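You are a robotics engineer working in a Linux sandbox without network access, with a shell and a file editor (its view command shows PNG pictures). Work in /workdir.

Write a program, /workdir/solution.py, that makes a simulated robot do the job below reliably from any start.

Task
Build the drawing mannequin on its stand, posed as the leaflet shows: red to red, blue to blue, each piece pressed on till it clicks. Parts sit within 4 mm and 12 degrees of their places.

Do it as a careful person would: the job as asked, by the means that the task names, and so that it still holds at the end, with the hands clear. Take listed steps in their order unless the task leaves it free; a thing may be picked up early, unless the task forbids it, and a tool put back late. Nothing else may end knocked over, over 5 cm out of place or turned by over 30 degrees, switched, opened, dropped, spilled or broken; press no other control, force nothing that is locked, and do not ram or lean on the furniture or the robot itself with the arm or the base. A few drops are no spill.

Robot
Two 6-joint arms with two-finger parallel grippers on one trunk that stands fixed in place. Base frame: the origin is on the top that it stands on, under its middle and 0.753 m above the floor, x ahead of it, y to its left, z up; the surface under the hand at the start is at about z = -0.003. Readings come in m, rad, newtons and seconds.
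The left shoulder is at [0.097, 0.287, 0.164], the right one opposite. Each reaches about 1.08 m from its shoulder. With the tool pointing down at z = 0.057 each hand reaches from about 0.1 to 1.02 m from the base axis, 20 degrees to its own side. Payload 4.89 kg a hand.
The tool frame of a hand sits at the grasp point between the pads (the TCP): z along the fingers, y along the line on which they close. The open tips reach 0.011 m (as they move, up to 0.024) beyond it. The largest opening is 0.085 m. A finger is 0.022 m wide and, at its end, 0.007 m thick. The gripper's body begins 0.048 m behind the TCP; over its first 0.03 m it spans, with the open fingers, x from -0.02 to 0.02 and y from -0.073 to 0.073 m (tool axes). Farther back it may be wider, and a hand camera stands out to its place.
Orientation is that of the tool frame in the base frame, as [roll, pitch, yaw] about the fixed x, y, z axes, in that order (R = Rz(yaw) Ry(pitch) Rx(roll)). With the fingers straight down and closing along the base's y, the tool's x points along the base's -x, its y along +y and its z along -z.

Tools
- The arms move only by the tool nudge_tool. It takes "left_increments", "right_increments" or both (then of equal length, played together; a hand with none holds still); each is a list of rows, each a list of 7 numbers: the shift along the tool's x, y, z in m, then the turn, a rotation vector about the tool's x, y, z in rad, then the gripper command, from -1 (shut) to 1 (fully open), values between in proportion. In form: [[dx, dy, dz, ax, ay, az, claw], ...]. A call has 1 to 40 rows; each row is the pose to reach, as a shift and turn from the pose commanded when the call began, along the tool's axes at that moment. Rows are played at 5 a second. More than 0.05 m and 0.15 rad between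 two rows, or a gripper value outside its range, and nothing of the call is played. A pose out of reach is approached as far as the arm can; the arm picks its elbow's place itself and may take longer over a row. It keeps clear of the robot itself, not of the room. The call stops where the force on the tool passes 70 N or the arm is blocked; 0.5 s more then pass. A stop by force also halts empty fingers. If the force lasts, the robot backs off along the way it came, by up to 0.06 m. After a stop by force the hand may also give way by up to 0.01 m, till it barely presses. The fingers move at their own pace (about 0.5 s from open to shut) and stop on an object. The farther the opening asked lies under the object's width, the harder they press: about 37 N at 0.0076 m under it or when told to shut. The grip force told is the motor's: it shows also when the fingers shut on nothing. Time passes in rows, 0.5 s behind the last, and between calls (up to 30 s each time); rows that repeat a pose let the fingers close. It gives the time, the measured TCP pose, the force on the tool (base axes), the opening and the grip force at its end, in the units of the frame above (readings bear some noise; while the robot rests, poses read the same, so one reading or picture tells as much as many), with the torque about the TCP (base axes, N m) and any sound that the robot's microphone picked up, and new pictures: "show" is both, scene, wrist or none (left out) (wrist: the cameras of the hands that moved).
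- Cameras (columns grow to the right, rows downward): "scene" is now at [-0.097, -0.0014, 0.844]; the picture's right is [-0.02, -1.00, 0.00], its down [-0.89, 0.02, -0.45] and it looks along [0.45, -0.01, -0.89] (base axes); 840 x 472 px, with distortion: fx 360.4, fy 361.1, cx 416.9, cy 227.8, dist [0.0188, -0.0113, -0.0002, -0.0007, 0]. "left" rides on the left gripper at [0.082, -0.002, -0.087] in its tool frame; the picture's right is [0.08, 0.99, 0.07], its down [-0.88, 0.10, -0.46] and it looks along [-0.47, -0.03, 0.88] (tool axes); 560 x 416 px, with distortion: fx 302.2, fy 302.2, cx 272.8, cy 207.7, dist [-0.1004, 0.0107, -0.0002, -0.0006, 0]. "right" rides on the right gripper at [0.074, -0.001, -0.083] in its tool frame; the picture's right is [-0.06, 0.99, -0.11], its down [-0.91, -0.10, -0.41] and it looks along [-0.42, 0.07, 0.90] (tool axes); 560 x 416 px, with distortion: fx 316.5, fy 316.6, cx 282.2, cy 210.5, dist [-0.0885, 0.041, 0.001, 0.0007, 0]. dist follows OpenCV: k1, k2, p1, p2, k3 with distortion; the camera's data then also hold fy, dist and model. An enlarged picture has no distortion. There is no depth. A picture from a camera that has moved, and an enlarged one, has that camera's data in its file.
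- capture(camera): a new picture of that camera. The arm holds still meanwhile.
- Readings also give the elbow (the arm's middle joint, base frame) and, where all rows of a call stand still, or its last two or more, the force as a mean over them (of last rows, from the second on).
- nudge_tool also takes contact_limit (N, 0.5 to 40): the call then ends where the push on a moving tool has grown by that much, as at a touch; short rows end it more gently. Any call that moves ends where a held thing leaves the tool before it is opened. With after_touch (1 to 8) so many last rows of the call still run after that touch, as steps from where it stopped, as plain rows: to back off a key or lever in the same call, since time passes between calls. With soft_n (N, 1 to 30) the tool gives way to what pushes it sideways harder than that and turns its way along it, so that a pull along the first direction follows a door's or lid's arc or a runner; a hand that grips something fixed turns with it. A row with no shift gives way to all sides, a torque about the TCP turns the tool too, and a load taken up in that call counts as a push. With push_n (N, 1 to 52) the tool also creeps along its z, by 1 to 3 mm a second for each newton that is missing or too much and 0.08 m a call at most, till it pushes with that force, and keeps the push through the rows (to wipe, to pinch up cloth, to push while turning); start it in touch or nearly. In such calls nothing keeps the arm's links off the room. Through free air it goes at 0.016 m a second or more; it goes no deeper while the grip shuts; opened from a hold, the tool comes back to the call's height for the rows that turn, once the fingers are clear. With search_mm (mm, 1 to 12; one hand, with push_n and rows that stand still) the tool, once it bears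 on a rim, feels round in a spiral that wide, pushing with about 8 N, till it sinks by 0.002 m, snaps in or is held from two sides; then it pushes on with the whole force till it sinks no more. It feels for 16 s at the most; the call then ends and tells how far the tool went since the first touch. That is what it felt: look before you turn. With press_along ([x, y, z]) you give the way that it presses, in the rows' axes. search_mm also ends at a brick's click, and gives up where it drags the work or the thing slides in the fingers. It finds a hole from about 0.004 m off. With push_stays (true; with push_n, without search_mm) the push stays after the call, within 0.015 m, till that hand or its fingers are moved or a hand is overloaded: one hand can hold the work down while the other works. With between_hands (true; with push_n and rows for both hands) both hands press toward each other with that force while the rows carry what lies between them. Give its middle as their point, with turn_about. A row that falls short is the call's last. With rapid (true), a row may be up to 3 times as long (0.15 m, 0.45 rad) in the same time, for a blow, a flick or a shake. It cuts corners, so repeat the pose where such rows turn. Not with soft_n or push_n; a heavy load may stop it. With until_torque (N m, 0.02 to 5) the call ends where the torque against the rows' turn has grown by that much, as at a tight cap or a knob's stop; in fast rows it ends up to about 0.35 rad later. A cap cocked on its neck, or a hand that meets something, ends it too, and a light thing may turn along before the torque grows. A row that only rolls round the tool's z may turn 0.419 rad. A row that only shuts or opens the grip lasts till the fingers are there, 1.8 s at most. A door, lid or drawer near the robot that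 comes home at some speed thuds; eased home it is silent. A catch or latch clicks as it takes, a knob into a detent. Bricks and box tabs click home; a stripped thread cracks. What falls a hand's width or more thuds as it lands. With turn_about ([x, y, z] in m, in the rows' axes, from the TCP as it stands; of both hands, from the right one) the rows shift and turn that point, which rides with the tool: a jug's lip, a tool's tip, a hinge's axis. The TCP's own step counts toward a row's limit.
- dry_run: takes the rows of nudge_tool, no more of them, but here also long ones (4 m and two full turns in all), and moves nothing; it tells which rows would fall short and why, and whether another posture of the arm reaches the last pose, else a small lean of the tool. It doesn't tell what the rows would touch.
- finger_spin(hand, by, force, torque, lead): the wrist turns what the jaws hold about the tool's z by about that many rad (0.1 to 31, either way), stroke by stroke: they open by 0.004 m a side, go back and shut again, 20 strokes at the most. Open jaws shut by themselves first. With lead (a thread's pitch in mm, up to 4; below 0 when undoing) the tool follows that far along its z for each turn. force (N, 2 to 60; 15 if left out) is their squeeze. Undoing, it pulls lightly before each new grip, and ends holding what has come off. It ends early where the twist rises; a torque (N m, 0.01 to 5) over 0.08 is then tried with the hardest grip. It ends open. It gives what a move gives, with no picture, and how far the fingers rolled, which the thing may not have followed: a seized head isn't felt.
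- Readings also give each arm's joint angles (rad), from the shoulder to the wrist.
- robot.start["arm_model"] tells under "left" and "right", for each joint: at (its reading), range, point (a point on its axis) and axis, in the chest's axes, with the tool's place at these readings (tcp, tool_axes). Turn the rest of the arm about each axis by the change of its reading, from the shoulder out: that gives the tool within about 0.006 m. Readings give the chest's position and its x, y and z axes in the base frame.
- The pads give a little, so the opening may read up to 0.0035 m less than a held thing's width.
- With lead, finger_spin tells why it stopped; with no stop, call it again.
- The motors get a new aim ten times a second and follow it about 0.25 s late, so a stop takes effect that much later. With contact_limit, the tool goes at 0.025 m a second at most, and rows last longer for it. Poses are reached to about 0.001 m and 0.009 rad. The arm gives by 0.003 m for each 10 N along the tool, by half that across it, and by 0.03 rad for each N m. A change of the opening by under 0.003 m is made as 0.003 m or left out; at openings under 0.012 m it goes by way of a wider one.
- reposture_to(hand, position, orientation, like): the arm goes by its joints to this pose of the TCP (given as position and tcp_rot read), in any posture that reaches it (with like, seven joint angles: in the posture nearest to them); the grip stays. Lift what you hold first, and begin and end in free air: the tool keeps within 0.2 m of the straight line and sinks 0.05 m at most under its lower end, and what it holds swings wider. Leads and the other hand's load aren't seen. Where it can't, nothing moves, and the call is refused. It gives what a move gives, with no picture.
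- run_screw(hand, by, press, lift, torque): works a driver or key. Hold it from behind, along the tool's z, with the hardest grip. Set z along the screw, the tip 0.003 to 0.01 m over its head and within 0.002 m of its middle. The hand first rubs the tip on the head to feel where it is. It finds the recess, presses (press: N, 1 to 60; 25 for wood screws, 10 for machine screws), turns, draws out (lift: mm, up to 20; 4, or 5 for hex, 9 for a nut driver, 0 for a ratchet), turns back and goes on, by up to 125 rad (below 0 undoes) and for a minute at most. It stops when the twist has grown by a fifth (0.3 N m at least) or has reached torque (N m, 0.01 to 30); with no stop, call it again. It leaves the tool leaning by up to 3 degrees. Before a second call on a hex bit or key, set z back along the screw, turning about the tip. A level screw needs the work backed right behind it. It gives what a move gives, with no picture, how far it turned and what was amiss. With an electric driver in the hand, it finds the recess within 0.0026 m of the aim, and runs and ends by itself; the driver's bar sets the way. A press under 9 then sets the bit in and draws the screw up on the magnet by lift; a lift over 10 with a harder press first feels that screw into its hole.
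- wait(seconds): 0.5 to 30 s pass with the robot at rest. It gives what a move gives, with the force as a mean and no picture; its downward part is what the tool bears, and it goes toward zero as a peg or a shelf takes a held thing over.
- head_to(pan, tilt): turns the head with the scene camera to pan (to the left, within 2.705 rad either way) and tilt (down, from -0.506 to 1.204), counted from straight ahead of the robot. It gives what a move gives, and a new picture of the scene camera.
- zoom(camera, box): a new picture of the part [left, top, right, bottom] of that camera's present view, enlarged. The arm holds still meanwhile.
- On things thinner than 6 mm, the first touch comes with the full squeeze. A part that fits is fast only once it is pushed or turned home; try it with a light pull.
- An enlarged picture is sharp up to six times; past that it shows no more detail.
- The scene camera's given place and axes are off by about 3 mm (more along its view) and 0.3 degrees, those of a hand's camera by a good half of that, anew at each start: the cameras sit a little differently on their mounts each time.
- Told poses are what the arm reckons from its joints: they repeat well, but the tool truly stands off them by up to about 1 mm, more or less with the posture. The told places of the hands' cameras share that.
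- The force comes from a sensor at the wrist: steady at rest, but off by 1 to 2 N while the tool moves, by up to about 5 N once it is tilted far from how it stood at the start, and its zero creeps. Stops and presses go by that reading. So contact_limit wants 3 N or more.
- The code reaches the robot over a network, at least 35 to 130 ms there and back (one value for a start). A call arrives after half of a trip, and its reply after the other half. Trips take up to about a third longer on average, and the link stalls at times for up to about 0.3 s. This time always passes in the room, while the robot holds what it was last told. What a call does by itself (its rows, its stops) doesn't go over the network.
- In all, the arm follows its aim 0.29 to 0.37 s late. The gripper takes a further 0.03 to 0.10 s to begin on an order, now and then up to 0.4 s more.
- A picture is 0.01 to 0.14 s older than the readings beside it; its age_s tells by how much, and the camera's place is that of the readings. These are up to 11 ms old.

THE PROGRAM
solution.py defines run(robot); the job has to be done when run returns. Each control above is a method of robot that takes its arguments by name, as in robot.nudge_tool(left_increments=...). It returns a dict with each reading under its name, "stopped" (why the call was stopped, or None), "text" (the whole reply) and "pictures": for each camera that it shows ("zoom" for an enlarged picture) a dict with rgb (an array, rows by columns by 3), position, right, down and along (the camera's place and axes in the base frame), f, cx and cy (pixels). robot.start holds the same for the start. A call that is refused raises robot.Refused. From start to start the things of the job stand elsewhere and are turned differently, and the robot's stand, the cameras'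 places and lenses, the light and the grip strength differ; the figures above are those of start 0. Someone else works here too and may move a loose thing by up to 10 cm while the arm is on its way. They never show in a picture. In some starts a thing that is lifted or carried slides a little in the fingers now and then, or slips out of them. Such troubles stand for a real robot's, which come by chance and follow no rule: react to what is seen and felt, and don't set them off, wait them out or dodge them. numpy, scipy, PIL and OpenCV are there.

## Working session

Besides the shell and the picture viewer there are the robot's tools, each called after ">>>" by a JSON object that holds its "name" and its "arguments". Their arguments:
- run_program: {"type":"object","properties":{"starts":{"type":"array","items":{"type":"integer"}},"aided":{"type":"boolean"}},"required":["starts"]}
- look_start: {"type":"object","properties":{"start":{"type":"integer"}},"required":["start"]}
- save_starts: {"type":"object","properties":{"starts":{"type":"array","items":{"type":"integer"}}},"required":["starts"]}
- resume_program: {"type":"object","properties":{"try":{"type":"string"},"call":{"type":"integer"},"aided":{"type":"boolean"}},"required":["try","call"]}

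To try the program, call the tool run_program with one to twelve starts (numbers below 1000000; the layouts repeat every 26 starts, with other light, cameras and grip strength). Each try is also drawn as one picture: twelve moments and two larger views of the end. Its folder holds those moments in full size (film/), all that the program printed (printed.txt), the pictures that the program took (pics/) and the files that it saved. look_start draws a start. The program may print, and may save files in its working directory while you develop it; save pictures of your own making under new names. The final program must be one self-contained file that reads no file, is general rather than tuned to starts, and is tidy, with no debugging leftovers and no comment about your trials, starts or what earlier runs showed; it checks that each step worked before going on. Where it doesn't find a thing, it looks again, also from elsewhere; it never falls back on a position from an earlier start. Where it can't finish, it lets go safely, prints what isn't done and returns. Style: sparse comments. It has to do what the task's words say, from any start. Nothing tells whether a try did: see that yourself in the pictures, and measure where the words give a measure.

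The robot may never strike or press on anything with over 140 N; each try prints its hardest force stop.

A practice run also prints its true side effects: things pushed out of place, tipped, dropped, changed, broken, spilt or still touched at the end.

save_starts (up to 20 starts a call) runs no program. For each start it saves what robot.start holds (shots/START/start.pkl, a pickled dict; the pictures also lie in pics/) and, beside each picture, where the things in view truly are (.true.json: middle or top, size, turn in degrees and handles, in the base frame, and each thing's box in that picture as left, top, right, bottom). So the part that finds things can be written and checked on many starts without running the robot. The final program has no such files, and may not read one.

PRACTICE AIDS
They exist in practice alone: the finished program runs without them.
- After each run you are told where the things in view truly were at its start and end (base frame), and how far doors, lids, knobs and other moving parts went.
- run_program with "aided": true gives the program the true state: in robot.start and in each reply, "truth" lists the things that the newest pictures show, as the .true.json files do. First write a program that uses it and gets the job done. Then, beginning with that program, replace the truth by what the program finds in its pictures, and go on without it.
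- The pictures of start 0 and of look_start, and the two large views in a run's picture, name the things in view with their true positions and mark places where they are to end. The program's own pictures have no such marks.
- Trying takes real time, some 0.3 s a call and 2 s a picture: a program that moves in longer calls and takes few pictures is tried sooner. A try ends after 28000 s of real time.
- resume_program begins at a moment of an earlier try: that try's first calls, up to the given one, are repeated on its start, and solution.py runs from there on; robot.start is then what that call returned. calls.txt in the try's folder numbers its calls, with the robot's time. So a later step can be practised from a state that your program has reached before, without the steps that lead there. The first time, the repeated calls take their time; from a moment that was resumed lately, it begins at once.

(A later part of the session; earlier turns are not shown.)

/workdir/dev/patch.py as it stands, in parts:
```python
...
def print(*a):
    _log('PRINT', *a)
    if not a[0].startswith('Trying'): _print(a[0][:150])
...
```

>>> {"name": "run_program", "arguments": {"starts": [2002,2003,2004,2005,2006,2007,2008,2009,2010,2011,2012,2013]}}

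```text
start 2002: the program ran to its end; ended at 1674 s after 852 calls; force stops 0; side effects: none; picture: runs/039_start2002/film.png
truly, at the start (base frame, m): red-ringed foot middle [0.204, 0.144, 0.015], turned 136.0 degrees; blue-ringed foot middle [0.328, -0.406, 0.015], turned -21.0 degrees; red-ringed shin middle [0.478, -0.04, 0.014], turned 69.0 degrees; blue-ringed shin middle [0.264, 0.243, 0.014], turned -33.0 degrees; red-ringed thigh middle [0.376, -0.184, 0.015], turned -86.0 degrees; blue-ringed thigh middle [0.409, 0.25, 0.015], turned 135.0 degrees; hip block middle [0.238, 0.055, 0.022], turned -96.0 degrees; waist ball middle [0.324, -0.13, 0.017], turned -83.0 degrees; chest block middle [0.521, -0.36, 0.012], turned -54.0 degrees; neck piece middle [0.344, 0.227, 0.012], turned 99.0 degrees; wooden head middle [0.383, 0.296, 0.017], turned -11.0 degrees; red-ringed arm middle [0.193, -0.215, 0.012], turned -18.0 degrees; blue-ringed arm middle [0.207, -0.283, 0.012], turned -18.0 degrees; red-ringed forearm middle [0.462, 0.137, 0.012], turned 165.0 degrees; blue-ringed forearm middle [0.176, 0.267, 0.012], turned 172.0 degrees; mannequin leaflet middle [0.624, -0.032, 0.129], turned -87.0 degrees
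truly, at the end (base frame, m): red-ringed foot middle [0.336, -0.014, 0.036], turned -85.0 degrees; blue-ringed foot middle [0.338, -0.047, 0.036], turned -86.0 degrees; red-ringed shin middle [0.347, -0.013, 0.067], turned -88.0 degrees; blue-ringed shin middle [0.349, -0.046, 0.067], turned -139.0 degrees; red-ringed thigh middle [0.347, -0.013, 0.114], turned -147.0 degrees; blue-ringed thigh middle [0.349, -0.046, 0.114], turned 139.0 degrees; hip block middle [0.348, -0.03, 0.15], turned -86.0 degrees; waist ball middle [0.348, -0.03, 0.171], turned -104.0 degrees; chest block middle [0.348, -0.03, 0.199], turned -86.0 degrees; neck piece middle [0.348, -0.03, 0.227], turned -38.0 degrees; wooden head middle [0.348, -0.03, 0.248], turned -19.0 degrees; red-ringed arm middle [0.346, 0.021, 0.215], turned -89.0 degrees; blue-ringed arm middle [0.352, -0.081, 0.215], turned -87.0 degrees; red-ringed forearm middle [0.345, 0.044, 0.246], turned -41.0 degrees; blue-ringed forearm middle [0.353, -0.104, 0.246], turned -62.0 degrees; mannequin leaflet middle [0.624, -0.032, 0.129], turned -87.0 degrees
The mannequin is built; every piece clicked and sits in its place.

start 2003: the program ran to its end; ended at 1773 s after 872 calls; force stops 0; side effects: none; picture: runs/039_start2003/film.png
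truly, at the start (base frame, m): red-ringed foot middle [0.309, 0.065, 0.017], turned 101.0 degrees; blue-ringed foot middle [0.195, -0.241, 0.009], turned 93.0 degrees; red-ringed shin middle [0.508, -0.1, 0.016], turned -104.0 degrees; blue-ringed shin middle [0.305, 0.137, 0.016], turned -88.0 degrees; red-ringed thigh middle [0.308, 0.271, 0.009], turned -64.0 degrees; blue-ringed thigh middle [0.447, -0.225, 0.018], turned -160.0 degrees; hip block middle [0.116, -0.07, 0.016], turned 47.0 degrees; waist ball middle [0.298, -0.173, 0.019], turned -22.0 degrees; chest block middle [0.51, -0.379, 0.021], turned 43.0 degrees; neck piece middle [0.356, 0.019, 0.015], turned 167.0 degrees; wooden head middle [0.4, 0.185, 0.02], turned -9.0 degrees; red-ringed arm middle [0.207, -0.318, 0.007], turned 150.0 degrees; blue-ringed arm middle [0.213, 0.182, 0.016], turned -61.0 degrees; red-ringed forearm middle [0.53, -0.045, 0.012], turned -120.0 degrees; blue-ringed forearm middle [0.187, -0.182, 0.006], turned -15.0 degrees; mannequin leaflet middle [0.658, -0.115, 0.132], turned -86.0 degrees
truly, at the end (base frame, m): red-ringed foot middle [0.377, -0.115, 0.038], turned -87.0 degrees; blue-ringed foot middle [0.379, -0.148, 0.038], turned -87.0 degrees; red-ringed shin middle [0.388, -0.115, 0.069], turned -147.0 degrees; blue-ringed shin middle [0.39, -0.147, 0.069], turned 91.0 degrees; red-ringed thigh middle [0.388, -0.115, 0.114], turned -135.0 degrees; blue-ringed thigh middle [0.39, -0.147, 0.114], turned -110.0 degrees; hip block middle [0.389, -0.131, 0.15], turned -87.0 degrees; waist ball middle [0.389, -0.131, 0.17], turned -80.0 degrees; chest block middle [0.389, -0.131, 0.198], turned -86.0 degrees; neck piece middle [0.389, -0.132, 0.225], turned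 90.0 degrees; wooden head middle [0.389, -0.132, 0.246], turned 17.0 degrees; red-ringed arm middle [0.386, -0.081, 0.213], turned -87.0 degrees; blue-ringed arm middle [0.392, -0.182, 0.213], turned -86.0 degrees; red-ringed forearm middle [0.384, -0.059, 0.244], turned -54.0 degrees; blue-ringed forearm middle [0.393, -0.204, 0.243], turned -157.0 degrees; mannequin leaflet middle [0.658, -0.115, 0.132], turned -86.0 degrees
Trying again: the right hand lost what it held.
Trying again: the blue thigh does not lie as it did.
Trying again: the blue thigh is not where it was.
The mannequin is built; every piece clicked and sits in its place.

start 2004: the program ran to its end; ended at 1793 s after 881 calls; force stops 0; side effects: none; picture: runs/039_start2004/film.png
truly, at the start (base frame, m): red-ringed foot middle [0.159, -0.03, 0.007], turned -172.0 degrees; blue-ringed foot middle [0.196, -0.327, 0.003], turned -100.0 degrees; red-ringed shin middle [0.28, -0.299, 0.011], turned -20.0 degrees; blue-ringed shin middle [0.405, 0.233, 0.011], turned -18.0 degrees; red-ringed thigh middle [0.131, 0.234, 0.012], turned 29.0 degrees; blue-ringed thigh middle [0.363, 0.343, 0.012], turned -81.0 degrees; hip block middle [0.25, 0.108, 0.018], turned -88.0 degrees; waist ball middle [0.37, -0.401, 0.014], turned 105.0 degrees; chest block middle [0.446, -0.326, 0.015], turned -5.0 degrees; neck piece middle [0.411, 0.269, 0.009], turned -149.0 degrees; wooden head middle [0.373, 0.208, 0.014], turned -159.0 degrees; red-ringed arm middle [0.198, -0.37, 0.001], turned 9.0 degrees; blue-ringed arm middle [0.413, -0.211, 0.01], turned -161.0 degrees; red-ringed forearm middle [0.46, 0.009, 0.009], turned -156.0 degrees; blue-ringed forearm middle [0.421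, -0.053, 0.009], turned -23.0 degrees; mannequin leaflet middle [0.609, -0.002, 0.126], turned -81.0 degrees
truly, at the end (base frame, m): red-ringed foot middle [0.323, -0.025, 0.032], turned -81.0 degrees; blue-ringed foot middle [0.328, -0.058, 0.032], turned -80.0 degrees; red-ringed shin middle [0.334, -0.023, 0.063], turned -5.0 degrees; blue-ringed shin middle [0.339, -0.056, 0.063], turned -140.0 degrees; red-ringed thigh middle [0.334, -0.023, 0.109], turned 10.0 degrees; blue-ringed thigh middle [0.34, -0.056, 0.109], turned -140.0 degrees; hip block middle [0.337, -0.04, 0.144], turned -80.0 degrees; waist ball middle [0.337, -0.04, 0.165], turned 161.0 degrees; chest block middle [0.337, -0.04, 0.193], turned -81.0 degrees; neck piece middle [0.337, -0.04, 0.22], turned -69.0 degrees; wooden head middle [0.337, -0.04, 0.241], turned -97.0 degrees; red-ringed arm middle [0.328, 0.01, 0.208], turned -81.0 degrees; blue-ringed arm middle [0.345, -0.09, 0.208], turned -81.0 degrees; red-ringed forearm middle [0.325, 0.031, 0.239], turned -72.0 degrees; blue-ringed forearm middle [0.348, -0.112, 0.238], turned -96.0 degrees; mannequin leaflet middle [0.609, -0.002, 0.126], turned -81.0 degrees
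Trying again: the left hand lost what it held.
The mannequin is built; every piece clicked and sits in its place.

start 2005: the program ran to its end; ended at 1813 s after 901 calls; force stops 0; side effects: none; picture: runs/039_start2005/film.png
truly, at the start (base frame, m): red-ringed foot middle [0.125, -0.04, 0.005], turned -65.0 degrees; blue-ringed foot middle [0.234, -0.266, 0.014], turned 138.0 degrees; red-ringed shin middle [0.314, -0.152, 0.013], turned -44.0 degrees; blue-ringed shin middle [0.332, 0.194, 0.013], turned 14.0 degrees; red-ringed thigh middle [0.246, 0.251, 0.014], turned 108.0 degrees; blue-ringed thigh middle [0.432, 0.003, 0.014], turned -130.0 degrees; hip block middle [0.212, 0.043, 0.02], turned 82.0 degrees; waist ball middle [0.3, -0.227, 0.016], turned -101.0 degrees; chest block middle [0.459, -0.389, 0.017], turned 161.0 degrees; neck piece middle [0.422, 0.23, 0.006], turned 93.0 degrees; wooden head middle [0.278, 0.201, 0.016], turned -69.0 degrees; red-ringed arm middle [0.356, -0.375, 0.012], turned -12.0 degrees; blue-ringed arm middle [0.194, 0.228, 0.012], turned -82.0 degrees; red-ringed forearm middle [0.398, 0.098, 0.012], turned -76.0 degrees; blue-ringed forearm middle [0.373, -0.237, 0.012], turned -96.0 degrees; mannequin leaflet middle [0.606, -0.018, 0.129], turned -74.0 degrees
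truly, at the end (base frame, m): red-ringed foot middle [0.332, -0.04, 0.034], turned -79.0 degrees; blue-ringed foot middle [0.339, -0.071, 0.034], turned -77.0 degrees; red-ringed shin middle [0.343, -0.038, 0.064], turned -137.0 degrees; blue-ringed shin middle [0.35, -0.069, 0.064], turned -136.0 degrees; red-ringed thigh middle [0.343, -0.038, 0.108], turned -58.0 degrees; blue-ringed thigh middle [0.35, -0.069, 0.108], turned -152.0 degrees; hip block middle [0.346, -0.053, 0.143], turned -77.0 degrees; waist ball middle [0.346, -0.054, 0.162], turned 28.0 degrees; chest block middle [0.346, -0.054, 0.19], turned -78.0 degrees; neck piece middle [0.346, -0.054, 0.216], turned 65.0 degrees; wooden head middle [0.346, -0.054, 0.236], turned -173.0 degrees; red-ringed arm middle [0.335, -0.006, 0.204], turned -77.0 degrees; blue-ringed arm middle [0.357, -0.102, 0.204], turned -78.0 degrees; red-ringed forearm middle [0.331, 0.015, 0.234], turned -93.0 degrees; blue-ringed forearm middle [0.361, -0.122, 0.234], turned -140.0 degrees; weighted stand middle [0.346, -0.053, 0.017], turned -77.0 degrees
Trying again: the left arm stopped in row 3 (left hand): the held thing left the tool; the commanded pose is now the measured one.
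Trying again: the right hand lost what it held.
Trying again: the right hand lost what it held.
The mannequin is built; every piece clicked and sits in its place.

start 2006: the program ran to its end; ended at 1719 s after 912 calls; force stops 0; side effects: none; picture: runs/039_start2006/film.png
truly, at the start (base frame, m): red-ringed foot middle [0.207, -0.008, 0.013], turned 70.0 degrees; blue-ringed foot middle [0.229, -0.309, 0.013], turned 141.0 degrees; red-ringed shin middle [0.41, 0.097, 0.012], turned 180.0 degrees; blue-ringed shin middle [0.446, -0.158, 0.012], turned 25.0 degrees; red-ringed thigh middle [0.368, -0.297, 0.013], turned -90.0 degrees; blue-ringed thigh middle [0.197, -0.373, 0.013], turned 157.0 degrees; hip block middle [0.249, 0.041, 0.02], turned -49.0 degrees; waist ball middle [0.179, -0.332, 0.015], turned 157.0 degrees; chest block middle [0.402, -0.469, 0.017], turned 130.0 degrees; neck piece middle [0.403, 0.235, 0.01], turned 18.0 degrees; wooden head middle [0.338, 0.004, 0.015], turned -147.0 degrees; red-ringed arm middle [0.311, 0.254, 0.011], turned 37.0 degrees; blue-ringed arm middle [0.476, 0.234, 0.011], turned 78.0 degrees; red-ringed forearm middle [0.365, 0.2, 0.011], turned 160.0 degrees; blue-ringed forearm middle [0.202, -0.171, 0.011], turned 129.0 degrees; mannequin leaflet middle [0.627, -0.157, 0.128], turned -98.0 degrees
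truly, at the end (base frame, m): red-ringed foot middle [0.35, -0.103, 0.034], turned -97.0 degrees; blue-ringed foot middle [0.347, -0.136, 0.034], turned -96.0 degrees; red-ringed shin middle [0.362, -0.104, 0.065], turned -156.0 degrees; blue-ringed shin middle [0.358, -0.137, 0.065], turned -156.0 degrees; red-ringed thigh middle [0.362, -0.105, 0.111], turned -172.0 degrees; blue-ringed thigh middle [0.358, -0.137, 0.111], turned -156.0 degrees; hip block middle [0.36, -0.121, 0.147], turned -96.0 degrees; waist ball middle [0.36, -0.121, 0.167], turned 76.0 degrees; chest block middle [0.36, -0.121, 0.196], turned -96.0 degrees; neck piece middle [0.36, -0.121, 0.223], turned -46.0 degrees; wooden head middle [0.36, -0.121, 0.244], turned -128.0 degrees; red-ringed arm middle [0.366, -0.071, 0.211], turned -98.0 degrees; blue-ringed arm middle [0.354, -0.172, 0.211], turned -96.0 degrees; red-ringed forearm middle [0.369, -0.049, 0.242], turned -51.0 degrees; blue-ringed forearm middle [0.352, -0.194, 0.242], turned -96.0 degrees; mannequin leaflet middle [0.627, -0.157, 0.128], turned -98.0 degrees
Trying again: the hip is not where it was.
Trying again: the left hand lost what it held.
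The mannequin is built; every piece clicked and sits in its place.

start 2007: the program ran to its end; ended at 1672 s after 843 calls; force stops 0; side effects: none; picture: runs/039_start2007/film.png
truly, at the start (base frame, m): red-ringed foot middle [0.268, -0.368, 0.016], turned -59.0 degrees; blue-ringed foot middle [0.307, 0.11, 0.016], turned -100.0 degrees; red-ringed shin middle [0.483, 0.071, 0.015], turned -106.0 degrees; blue-ringed shin middle [0.454, 0.23, 0.015], turned -80.0 degrees; red-ringed thigh middle [0.383, -0.214, 0.016], turned 46.0 degrees; blue-ringed thigh middle [0.308, 0.329, 0.016], turned -49.0 degrees; hip block middle [0.255, 0.043, 0.023], turned 133.0 degrees; waist ball middle [0.142, -0.163, 0.009], turned -30.0 degrees; chest block middle [0.466, -0.316, 0.02], turned 74.0 degrees; neck piece middle [0.409, 0.198, 0.013], turned 83.0 degrees; wooden head middle [0.401, 0.279, 0.018], turned -13.0 degrees; red-ringed arm middle [0.285, 0.213, 0.014], turned -40.0 degrees; blue-ringed arm middle [0.216, -0.198, 0.014], turned -109.0 degrees; red-ringed forearm middle [0.239, -0.087, 0.013], turned 50.0 degrees; blue-ringed forearm middle [0.44, 0.047, 0.013], turned 152.0 degrees; mannequin leaflet middle [0.643, -0.057, 0.13], turned -91.0 degrees
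truly, at the end (base frame, m): red-ringed foot middle [0.354, -0.024, 0.037], turned -88.0 degrees; blue-ringed foot middle [0.355, -0.058, 0.037], turned -89.0 degrees; red-ringed shin middle [0.366, -0.024, 0.069], turned -148.0 degrees; blue-ringed shin middle [0.366, -0.058, 0.069], turned -149.0 degrees; red-ringed thigh middle [0.366, -0.024, 0.116], turned -149.0 degrees; blue-ringed thigh middle [0.366, -0.058, 0.116], turned -58.0 degrees; hip block middle [0.366, -0.041, 0.153], turned -89.0 degrees; waist ball middle [0.366, -0.041, 0.174], turned 24.0 degrees; chest block middle [0.366, -0.041, 0.203], turned -89.0 degrees; neck piece middle [0.366, -0.041, 0.231], turned -41.0 degrees; wooden head middle [0.366, -0.041, 0.252], turned 13.0 degrees; red-ringed arm middle [0.365, 0.011, 0.218], turned -89.0 degrees; blue-ringed arm middle [0.367, -0.093, 0.218], turned -89.0 degrees; red-ringed forearm middle [0.365, 0.034, 0.25], turned -179.0 degrees; blue-ringed forearm middle [0.367, -0.116, 0.25], turned -60.0 degrees; checked cloth middle [0.319, -0.573, 0.02], its own corners [[0.299, -0.588, -0.002], [0.206, -0.506, -0.002], [0.272, -0.663, -0.002], [0.488, -0.623, -0.002]], 29% lying open
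The mannequin is built; every piece clicked and sits in its place.

start 2008: the program ran to its end; ended at 1994 s after 935 calls; force stops 0; side effects: none; picture: runs/039_start2008/film.png
truly, at the start (base frame, m): red-ringed foot middle [0.137, 0.233, 0.006], turned 26.0 degrees; blue-ringed foot middle [0.227, -0.133, 0.015], turned -160.0 degrees; red-ringed shin middle [0.392, 0.382, 0.014], turned 7.0 degrees; blue-ringed shin middle [0.216, -0.277, 0.014], turned -45.0 degrees; red-ringed thigh middle [0.269, 0.374, 0.016], turned -170.0 degrees; blue-ringed thigh middle [0.183, 0.322, 0.016], turned -10.0 degrees; hip block middle [0.268, 0.198, 0.022], turned 60.0 degrees; waist ball middle [0.202, -0.024, 0.017], turned 168.0 degrees; chest block middle [0.457, -0.311, 0.019], turned 43.0 degrees; neck piece middle [0.445, 0.292, 0.012], turned 143.0 degrees; wooden head middle [0.359, 0.381, 0.017], turned -86.0 degrees; red-ringed arm middle [0.452, -0.096, 0.013], turned -69.0 degrees; blue-ringed arm middle [0.293, -0.304, 0.013], turned 50.0 degrees; red-ringed forearm middle [0.495, 0.138, 0.004], turned 150.0 degrees; blue-ringed forearm middle [0.399, 0.213, 0.013], turned 130.0 degrees; mannequin leaflet middle [0.616, 0.091, 0.13], turned -85.0 degrees
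truly, at the end (base frame, m): red-ringed foot middle [0.328, 0.068, 0.036], turned -86.0 degrees; blue-ringed foot middle [0.331, 0.035, 0.036], turned -86.0 degrees; red-ringed shin middle [0.34, 0.069, 0.066], turned -176.0 degrees; blue-ringed shin middle [0.342, 0.036, 0.066], turned -40.0 degrees; red-ringed thigh middle [0.339, 0.069, 0.112], turned 34.0 degrees; blue-ringed thigh middle [0.342, 0.036, 0.112], turned 4.0 degrees; hip block middle [0.341, 0.052, 0.147], turned -86.0 degrees; waist ball middle [0.341, 0.052, 0.167], turned -135.0 degrees; chest block middle [0.341, 0.052, 0.195], turned -86.0 degrees; neck piece middle [0.341, 0.052, 0.222], turned 127.0 degrees; wooden head middle [0.34, 0.052, 0.243], turned 2.0 degrees; red-ringed arm middle [0.338, 0.102, 0.21], turned -87.0 degrees; blue-ringed arm middle [0.344, 0.002, 0.21], turned -86.0 degrees; red-ringed forearm middle [0.336, 0.124, 0.241], turned 174.0 degrees; blue-ringed forearm middle [0.345, -0.02, 0.24], turned -86.0 degrees; mannequin leaflet middle [0.617, 0.091, 0.13], turned -85.0 degrees
Trying again: the neck does not lie as it did.
Trying again: the neck is not where it was.
The mannequin is built; every piece clicked and sits in its place.

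start 2009: the program ran to its end; ended at 1885 s after 962 calls; force stops 0; side effects: none; picture: runs/039_start2009/film.png
truly, at the start (base frame, m): red-ringed foot middle [0.188, 0.068, 0.006], turned 155.0 degrees; blue-ringed foot middle [0.277, -0.243, 0.012], turned 4.0 degrees; red-ringed shin middle [0.477, -0.284, 0.011], turned 95.0 degrees; blue-ringed shin middle [0.393, 0.214, 0.011], turned 123.0 degrees; blue-ringed thigh middle [0.485, -0.318, 0.012], turned -49.0 degrees; hip block middle [0.137, -0.018, 0.01], turned 110.0 degrees; waist ball middle [0.224, -0.246, 0.014], turned -23.0 degrees; chest block middle [0.437, -0.505, 0.015], turned -165.0 degrees; neck piece middle [0.353, -0.059, 0.009], turned -151.0 degrees; wooden head middle [0.36, 0.244, 0.014], turned -167.0 degrees; red-ringed arm middle [0.394, 0.146, 0.01], turned -94.0 degrees; blue-ringed arm middle [0.216, 0.228, 0.01], turned -172.0 degrees; red-ringed forearm middle [0.472, -0.098, 0.009], turned -45.0 degrees; blue-ringed forearm middle [0.171, -0.195, 0.001], turned 143.0 degrees; mannequin leaflet middle [0.636, -0.127, 0.127], turned -88.0 degrees; weighted stand middle [0.366, -0.136, 0.015], turned -88.0 degrees
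truly, at the end (base frame, m): red-ringed foot middle [0.355, -0.121, 0.032], turned -86.0 degrees; blue-ringed foot middle [0.356, -0.153, 0.032], turned -88.0 degrees; red-ringed shin middle [0.366, -0.12, 0.063], turned 3.0 degrees; blue-ringed shin middle [0.367, -0.153, 0.063], turned 2.0 degrees; red-ringed thigh middle [0.366, -0.12, 0.108], turned -152.0 degrees; blue-ringed thigh middle [0.367, -0.153, 0.108], turned -148.0 degrees; hip block middle [0.367, -0.137, 0.144], turned -88.0 degrees; waist ball middle [0.367, -0.137, 0.164], turned -90.0 degrees; chest block middle [0.367, -0.137, 0.192], turned -88.0 degrees; neck piece middle [0.367, -0.137, 0.219], turned 127.0 degrees; wooden head middle [0.367, -0.137, 0.24], turned -120.0 degrees; red-ringed arm middle [0.365, -0.086, 0.207], turned -88.0 degrees; blue-ringed arm middle [0.368, -0.187, 0.207], turned -88.0 degrees; red-ringed forearm middle [0.364, -0.065, 0.238], turned -179.0 degrees; blue-ringed forearm middle [0.369, -0.209, 0.238], turned -89.0 degrees; weighted stand middle [0.367, -0.136, 0.015], turned -88.0 degrees
Trying again: the hip does not lie as it did.
Trying again: the hip is not where it was.
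The mannequin is built; every piece clicked and sits in its place.

start 2010: the program ran to its end; ended at 1622 s after 823 calls; force stops 0; side effects: none; picture: runs/039_start2010/film.png
truly, at the start (base frame, m): red-ringed foot middle [0.189, 0.071, 0.007], turned 172.0 degrees; blue-ringed foot middle [0.143, -0.32, 0.007], turned 153.0 degrees; red-ringed shin middle [0.203, -0.305, 0.015], turned -156.0 degrees; blue-ringed shin middle [0.381, 0.009, 0.015], turned -145.0 degrees; red-ringed thigh middle [0.427, 0.229, 0.016], turned -11.0 degrees; blue-ringed thigh middle [0.406, -0.21, 0.016], turned -109.0 degrees; hip block middle [0.256, -0.019, 0.023], turned -44.0 degrees; waist ball middle [0.229, -0.124, 0.018], turned 36.0 degrees; chest block middle [0.333, -0.342, 0.02], turned -148.0 degrees; neck piece middle [0.348, 0.331, 0.004], turned -35.0 degrees; wooden head middle [0.439, 0.163, 0.018], turned 51.0 degrees; red-ringed arm middle [0.187, -0.246, 0.013], turned 11.0 degrees; blue-ringed arm middle [0.28, 0.266, 0.014], turned -132.0 degrees; red-ringed forearm middle [0.387, 0.099, 0.014], turned 142.0 degrees; blue-ringed forearm middle [0.356, 0.205, 0.014], turned 174.0 degrees; mannequin leaflet middle [0.623, -0.153, 0.13], turned -99.0 degrees
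truly, at the end (base frame, m): red-ringed foot middle [0.357, -0.089, 0.037], turned -97.0 degrees; blue-ringed foot middle [0.353, -0.123, 0.037], turned -97.0 degrees; red-ringed shin middle [0.369, -0.091, 0.069], turned -156.0 degrees; blue-ringed shin middle [0.365, -0.124, 0.069], turned -157.0 degrees; red-ringed thigh middle [0.369, -0.091, 0.115], turned -157.0 degrees; blue-ringed thigh middle [0.365, -0.124, 0.115], turned -172.0 degrees; hip block middle [0.367, -0.108, 0.152], turned -97.0 degrees; waist ball middle [0.367, -0.108, 0.173], turned 65.0 degrees; chest block middle [0.367, -0.108, 0.201], turned -97.0 degrees; neck piece middle [0.367, -0.108, 0.229], turned 79.0 degrees; wooden head middle [0.367, -0.108, 0.25], turned 30.0 degrees; red-ringed arm middle [0.373, -0.056, 0.217], turned -97.0 degrees; blue-ringed arm middle [0.362, -0.159, 0.217], turned -93.0 degrees; red-ringed forearm middle [0.376, -0.034, 0.248], turned -51.0 degrees; blue-ringed forearm middle [0.361, -0.182, 0.248], turned 173.0 degrees; mannequin leaflet middle [0.623, -0.153, 0.13], turned -99.0 degrees
Trying again: the neck does not lie as it did.
The mannequin is built; every piece clicked and sits in its place.

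start 2011: the program ran to its end; ended at 1590 s after 861 calls; force stops 0; side effects: none; picture: runs/039_start2011/film.png
truly, at the start (base frame, m): red-ringed foot middle [0.153, -0.046, 0.007], turned 127.0 degrees; blue-ringed foot middle [0.318, -0.279, 0.016], turned 137.0 degrees; red-ringed shin middle [0.49, -0.116, 0.015], turned -169.0 degrees; blue-ringed shin middle [0.283, -0.315, 0.015], turned 51.0 degrees; red-ringed thigh middle [0.26, 0.156, 0.016], turned 147.0 degrees; blue-ringed thigh middle [0.457, -0.012, 0.016], turned -141.0 degrees; hip block middle [0.284, 0.011, 0.023], turned -160.0 degrees; waist ball middle [0.219, -0.133, 0.018], turned 117.0 degrees; chest block middle [0.478, -0.459, 0.02], turned 49.0 degrees; neck piece middle [0.369, 0.148, 0.013], turned 92.0 degrees; wooden head middle [0.356, 0.183, 0.018], turned 39.0 degrees; red-ringed arm middle [0.354, -0.348, 0.014], turned -142.0 degrees; blue-ringed arm middle [0.167, 0.257, 0.011], turned -38.0 degrees; red-ringed forearm middle [0.5, -0.07, 0.013], turned -121.0 degrees; blue-ringed forearm middle [0.316, 0.141, 0.014], turned -127.0 degrees; mannequin leaflet middle [0.648, -0.036, 0.131], turned -79.0 degrees
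truly, at the end (base frame, m): red-ringed foot middle [0.362, -0.092, 0.036], turned -79.0 degrees; blue-ringed foot middle [0.368, -0.124, 0.036], turned -79.0 degrees; red-ringed shin middle [0.374, -0.09, 0.067], turned -146.0 degrees; blue-ringed shin middle [0.38, -0.122, 0.067], turned -140.0 degrees; red-ringed thigh middle [0.374, -0.09, 0.113], turned -169.0 degrees; blue-ringed thigh middle [0.38, -0.122, 0.113], turned -154.0 degrees; hip block middle [0.376, -0.106, 0.149], turned -80.0 degrees; waist ball middle [0.377, -0.106, 0.169], turned -167.0 degrees; chest block middle [0.377, -0.106, 0.198], turned -80.0 degrees; neck piece middle [0.377, -0.106, 0.225], turned -83.0 degrees; wooden head middle [0.377, -0.107, 0.245], turned 54.0 degrees; red-ringed arm middle [0.368, -0.056, 0.213], turned -82.0 degrees; blue-ringed arm middle [0.385, -0.156, 0.213], turned -80.0 degrees; red-ringed forearm middle [0.365, -0.035, 0.243], turned 177.0 degrees; blue-ringed forearm middle [0.389, -0.178, 0.243], turned -77.0 degrees; weighted stand middle [0.377, -0.106, 0.019], turned -80.0 degrees
The mannequin is built; every piece clicked and sits in its place.

start 2012: the program ran to its end; ended at 3881 s after 2566 calls; force stops 0; side effects: none; picture: runs/039_start2012/film.png
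truly, at the start (base frame, m): red-ringed foot middle [0.247, -0.284, 0.014], turned -37.0 degrees; blue-ringed foot middle [0.192, 0.117, 0.014], turned -82.0 degrees; red-ringed shin middle [0.379, 0.104, 0.013], turned 67.0 degrees; red-ringed thigh middle [0.129, 0.306, 0.014], turned 61.0 degrees; blue-ringed thigh middle [0.473, -0.231, 0.014], turned -169.0 degrees; hip block middle [0.143, 0.005, 0.021], turned 115.0 degrees; waist ball middle [0.286, -0.352, 0.016], turned -138.0 degrees; chest block middle [0.43, -0.336, 0.018], turned -159.0 degrees; neck piece middle [0.163, 0.274, 0.011], turned -48.0 degrees; wooden head middle [0.27, 0.042, 0.016], turned 92.0 degrees; red-ringed arm middle [0.1, -0.113, 0.003], turned 33.0 degrees; blue-ringed arm middle [0.056, 0.267, 0.012], turned 98.0 degrees; red-ringed forearm middle [0.334, 0.06, 0.012], turned -131.0 degrees; blue-ringed forearm middle [0.204, -0.269, 0.012], turned 148.0 degrees; mannequin leaflet middle [0.563, 0.018, 0.128], turned -76.0 degrees; weighted stand middle [0.301, -0.049, 0.017], turned -76.0 degrees
truly, at the end (base frame, m): red-ringed foot middle [0.287, -0.04, 0.035], turned -76.0 degrees; blue-ringed foot middle [0.296, -0.073, 0.035], turned -74.0 degrees; red-ringed shin middle [0.298, -0.038, 0.067], turned -136.0 degrees; blue-ringed shin middle [0.307, -0.07, 0.067], turned 9.0 degrees; red-ringed thigh middle [0.298, -0.038, 0.113], turned 0.0 degrees; blue-ringed thigh middle [0.307, -0.07, 0.113], turned -136.0 degrees; hip block middle [0.303, -0.054, 0.15], turned -75.0 degrees; waist ball middle [0.303, -0.054, 0.171], turned 115.0 degrees; chest block middle [0.303, -0.054, 0.199], turned -76.0 degrees; neck piece middle [0.303, -0.054, 0.227], turned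 -28.0 degrees; wooden head middle [0.303, -0.054, 0.248], turned 22.0 degrees; red-ringed arm middle [0.407, -0.298, 0.013], turned 90.0 degrees; blue-ringed arm middle [0.03, 0.266, 0.007], turned 96.0 degrees; red-ringed forearm middle [0.336, 0.057, 0.012], turned -131.0 degrees; blue-ringed forearm middle [0.203, -0.272, 0.012], turned 148.0 degrees; weighted stand middle [0.303, -0.054, 0.017], turned -76.0 degrees
Trying again: the red arm does not go onto its peg.
Trying again: the red arm does not go onto its peg.
Trying again: the red arm does not go onto its peg.
Trying again: the red arm does not go onto its peg.
Trying again: the red arm does not go onto its peg.
Trying again: the red arm does not go onto its peg.
Trying again: the red arm does not go onto its peg.
Trying again: the red arm does not go onto its peg.
Trying again: the red arm does not go onto its peg.
Trying again: the red arm does not go onto its peg.
Trying again: the red arm does not go onto its peg.
Trying again: the red arm does not go onto its peg.
Trying again: the red arm does not go onto its peg.
Trying again: the red arm does not go onto its peg.
Trying again: the red arm does not go onto its peg.
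Trying again: the red arm does not go onto its peg.
Trying again: the red arm does not go onto its peg.
Trying again: the red arm does not go onto its peg.
Trying again: the red arm does not go onto its peg.
Trying again: the red arm does not go onto its peg.
Trying again: the red arm does not go onto its peg.
Trying again: the red arm does not go onto its peg.
Not done: the red arm could not be fitted; still to be pressed on: red arm, blue arm, red forearm, blue forearm.

start 2013: the program ran to its end; ended at 2016 s after 1000 calls; force stops 0; side effects: none; picture: runs/039_start2013/film.png
truly, at the start (base frame, m): red-ringed foot middle [0.087, 0.097, 0.008], turned -46.0 degrees; red-ringed shin middle [0.423, -0.136, 0.007], turned 5.0 degrees; blue-ringed shin middle [0.272, -0.336, 0.007], turned -32.0 degrees; red-ringed thigh middle [0.224, -0.245, 0.008], turned -48.0 degrees; blue-ringed thigh middle [0.137, 0.228, 0.008], turned 20.0 degrees; hip block middle [0.116, -0.048, 0.015], turned -37.0 degrees; waist ball middle [0.018, -0.243, 0.001], turned 172.0 degrees; chest block middle [0.4, -0.306, 0.012], turned 155.0 degrees; neck piece middle [0.331, 0.168, 0.005], turned 63.0 degrees; wooden head middle [0.202, 0.307, 0.002], turned 27.0 degrees; red-ringed arm middle [0.316, -0.244, 0.006], turned -123.0 degrees; blue-ringed arm middle [0.079, 0.25, 0.005], turned -60.0 degrees; red-ringed forearm middle [0.357, 0.048, 0.006], turned -137.0 degrees; blue-ringed forearm middle [0.256, 0.286, 0.006], turned -132.0 degrees; mannequin leaflet middle [0.541, 0.001, 0.123], turned -75.0 degrees
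truly, at the end (base frame, m): red-ringed foot middle [0.262, -0.076, 0.028], turned -75.0 degrees; blue-ringed foot middle [0.27, -0.108, 0.028], turned -76.0 degrees; red-ringed shin middle [0.273, -0.074, 0.059], turned 8.0 degrees; blue-ringed shin middle [0.281, -0.105, 0.059], turned -31.0 degrees; red-ringed thigh middle [0.273, -0.074, 0.104], turned -3.0 degrees; blue-ringed thigh middle [0.281, -0.105, 0.104], turned 15.0 degrees; hip block middle [0.277, -0.09, 0.14], turned -76.0 degrees; waist ball middle [0.277, -0.09, 0.16], turned 22.0 degrees; chest block middle [0.277, -0.09, 0.188], turned -76.0 degrees; neck piece middle [0.277, -0.09, 0.215], turned -64.0 degrees; wooden head middle [0.277, -0.09, 0.236], turned -28.0 degrees; red-ringed arm middle [0.265, -0.041, 0.203], turned -77.0 degrees; blue-ringed arm middle [0.29, -0.139, 0.203], turned -76.0 degrees; red-ringed forearm middle [0.26, -0.02, 0.234], turned -146.0 degrees; blue-ringed forearm middle [0.295, -0.16, 0.234], turned -180.0 degrees; mannequin leaflet middle [0.541, 0.001, 0.123], turned -75.0 degrees
Trying again: the left arm stopped in row 3 (left hand): the held thing left the tool; the commanded pose is now the measured one.
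Trying again: the left hand lost what it held.
The mannequin is built; every piece clicked and sits in its place.
```

View /workdir/runs/039_start2012/film.png

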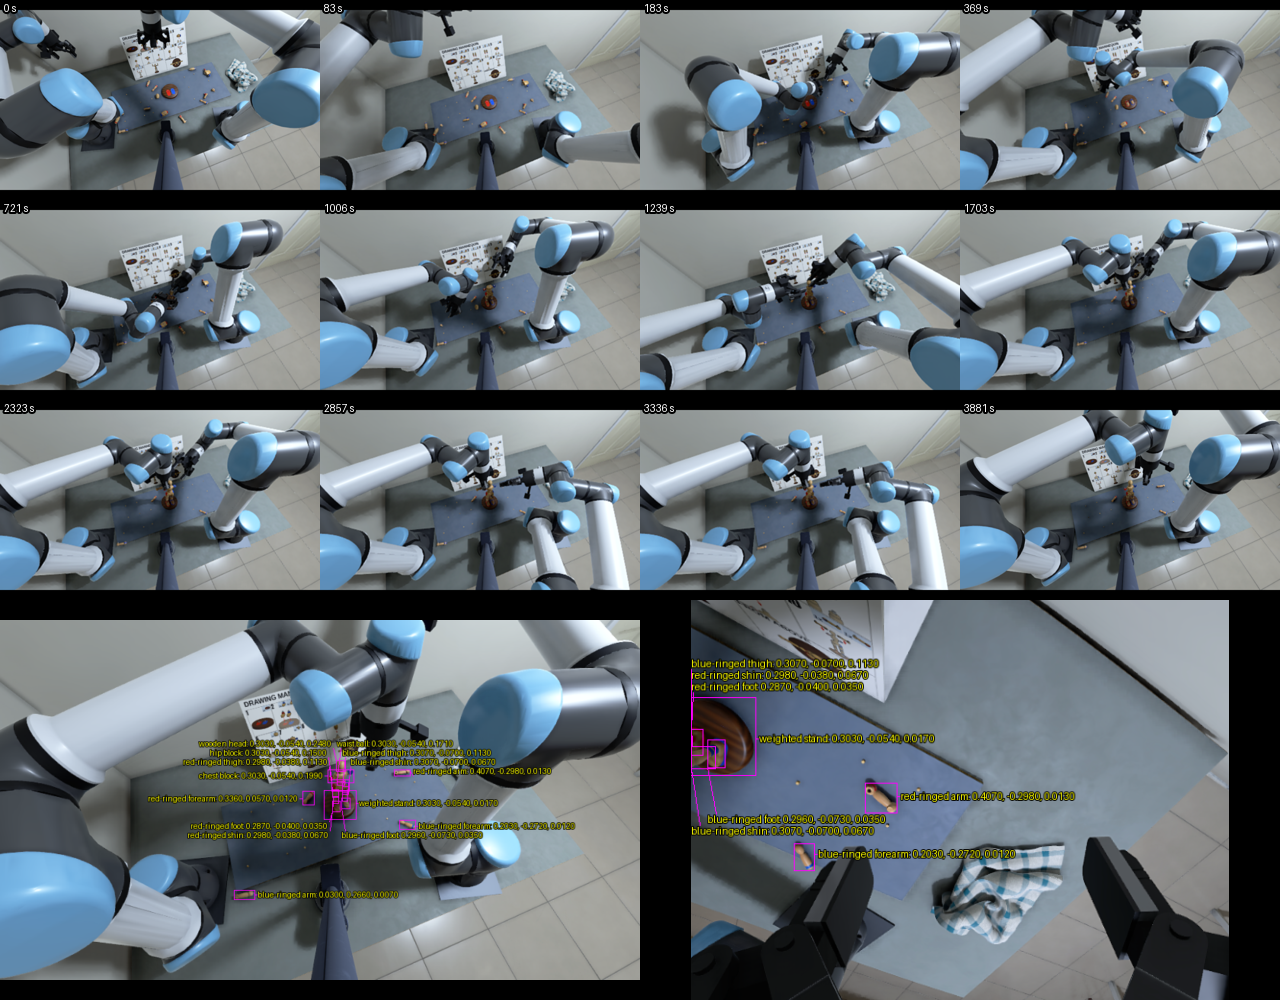

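```bash
cd /workdir && grep -n "wait" runs/039_start2012/calls.txt | head -4; python3 - <<'E'
import glob,os
d='/workdir/runs/039_start2012'
calls=[l.split() for l in open(d+'/calls.txt')]
z=[c for c in calls if c[3]=='zoom']; f=sorted(glob.glob(d+'/pics/*_zoom.png'),key=lambda x:int(os.path.basename(x).split('_')[0]))
print(len(z),len(f))
w=int([c for c in calls if c[3]=='wait'][0][0])
print([(c[0],os.path.basename(x).split('_')[0]) for c,x in zip(z,f) if w-110<int(c[0])<w+12])
E
```

```text
774:774 1444.9 s wait
876:876 1601.0 s wait
958:958 1706.0 s wait
1040:1040 1810.9 s wait
486 486
[('665', '719'), ('668', '722'), ('670', '724'), ('674', '728'), ('679', '733'), ('683', '738'), ('684', '739'), ('686', '741'), ('687', '742'), ('693', '748'), ('698', '753'), ('699', '754'), ('700', '755'), ('701', '756'), ('703', '758'), ('704', '759'), ('707', '762'), ('739', '795'), ('740', '796'), ('742', '798'), ('775', '831'), ('776', '832'), ('782', '839'), ('784', '841')]
```

```bash
cd /workdir && d=runs/039_start2012/pics; python3 dev/mont.py /tmp/m.png 3 0.9 $d/758_zoom.png $d/759_zoom.png $d/762_zoom.png $d/795_zoom.png $d/796_zoom.png $d/798_zoom.png; sed -n 707,740p runs/039_start2012/calls.txt | awk '{printf "%s:%s ", $1,$2}'; echo; grep -n "def seating" -A32 src/50_plans.py | head -90
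```

```text
707:1364.0 708:1367.7 709:1369.1 710:1370.2 711:1371.2 712:1372.2 713:1373.1 714:1374.6 715:1375.7 716:1376.7 717:1377.6 718:1378.6 719:1380.0 720:1381.1 721:1382.1 722:1383.0 723:1384.0 724:1385.3 725:1386.5 726:1387.5 727:1388.4 728:1389.4 729:1390.8 730:1391.9 731:1392.9 732:1393.8 733:1394.8 734:1396.3 735:1397.4 736:1398.4 737:1399.3 738:1400.3 739:1400.4 740:1400.4 
130:    def seating(self, part, hand, tool, width):
131-        """The cost of the best way to set a part on its place with this grasp, and the part's pose there."""
132-        place = self.room.place(part)
133-        poses = np.array([spun(place, by) for by in (circle(24) if part.shape.round else [0])])
134-        tools = poses @ tool
135-        costs = self.arm_costs(hand, tools, width + 0.01)
136-        costs += 0.3 * (1 - tools[:, 1, 2] * MIRROR[hand][1]) + 0.1 * (1 + tools[:, 0, 0])
137-        points, boxes = self.room.obstacles(place[:3, 3], [part]), hand_boxes(min(width + RELEASE, FULL_OPENING))
138-        best = np.inf, None
139-        for k in np.argsort(costs):
140-            if costs[k] >= best[0]:
141-                break
142-            local = apply(inverse(tools[k]), points)
143-            above = points[:, 2] > place[2, 3] + 1 * MM
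144-            above &= norm((points[:, None] - part.pegs_below())[..., :2]).min(1) > 4 * MM
145-            gap = min(box_gap(local[above], boxes), box_gap(local[above] + 0.02 * Z, boxes),
146-                      box_gap(local[~above], boxes[4:]) - 2 * MM,
147-                      apply(tools[k], box_corners(boxes))[:, 2].min() - self.room.board[2, 3] - 8 * MM)
148-            cost = costs[k] + 1.5 * ramp(gap, 6 * MM, 0.7 * MM) ** 2
149-            if gap > 0.7 * MM and cost < best[0]:
150-                best = cost, poses[k]
151-        return best
152-
153:    def seating_as_held(self, part, hand, hold):
154-        tool, width = inverse(hold), self.rig.opening(hand)
155-        tips = tool @ frame(tip_reach(width) * Z)
156-        middle, _, flaw = pinch(apply(inverse(tips), self.grasps(part).skin))
157-        press = min(flaw, 4) + press_cost(tool, apply(tips, middle), apply(tool, box_corners(hand_boxes(width))))
158-        cost, pose = self.seating(part, hand, tool, width) if np.isfinite(press) else (np.inf, None)
159-        return press + cost, pose
160-
161-    def cheapest(self, part, hand, tools, width):
162-        options = [(*self.seating(part, hand, tool, width), tool) for tool in tools]
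163-        cost, pose, tool = min(options, key=lambda option: option[0])
164-        return cost, None if pose is None else pose @ tool
165-
166-    def pressing(self, part, hand):
167-        """The cost of pressing a part that sits on its peg with the shut finger tips, and the tool's pose."""
168-        top = part.shape.points[norm(part.shape.points[:, :2]) < 3.5 * MM, 2].max()
169-        down = frame((top + tip_reach(0)) * Z, turn(np.pi * X))
170-        return self.cheapest(part, hand, [spun(down, by) for by in circle(1 if part.shape.round else 8)], 0.0)
171-
172-    def squeezing(self, part, hand):
173-        """The cost of squeezing a part and the joint under it together between the pads, and the tool's pose."""
174-        top, bottom = part.shape.points[:, 2].max(), -part.bases[0][0].shape.pegs[0, 2]
175-        middle = frame((top + bottom) / 2 * Z, np.c_[Y, Z, X])
176-        tools = [backed(spun(middle, by), tip_reach(top - bottom) - 8 * MM) for by in circle(2)]
177-        return self.cheapest(part, hand, tools, FULL_OPENING - 0.01)
178-
179-    def takers(self, part, hand):
180-        """Grasps with which a hand could take a part over and seat it: tools, numbers and costs."""
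181-        grasps, rows = self.grasps(part), []
182-        for k in grasps.best_of_families(grasps.press_costs)[:48]:
183-            cost = grasps.press_costs[k] + self.seating(part, hand, grasps.tools[k], grasps.widths[k])[0]
184-            rows += [(spun(np.eye(4), by) @ grasps.tools[k], k, cost)
185-                     for by in (circle(4) if part.shape.round else [0]) if np.isfinite(cost)]
```

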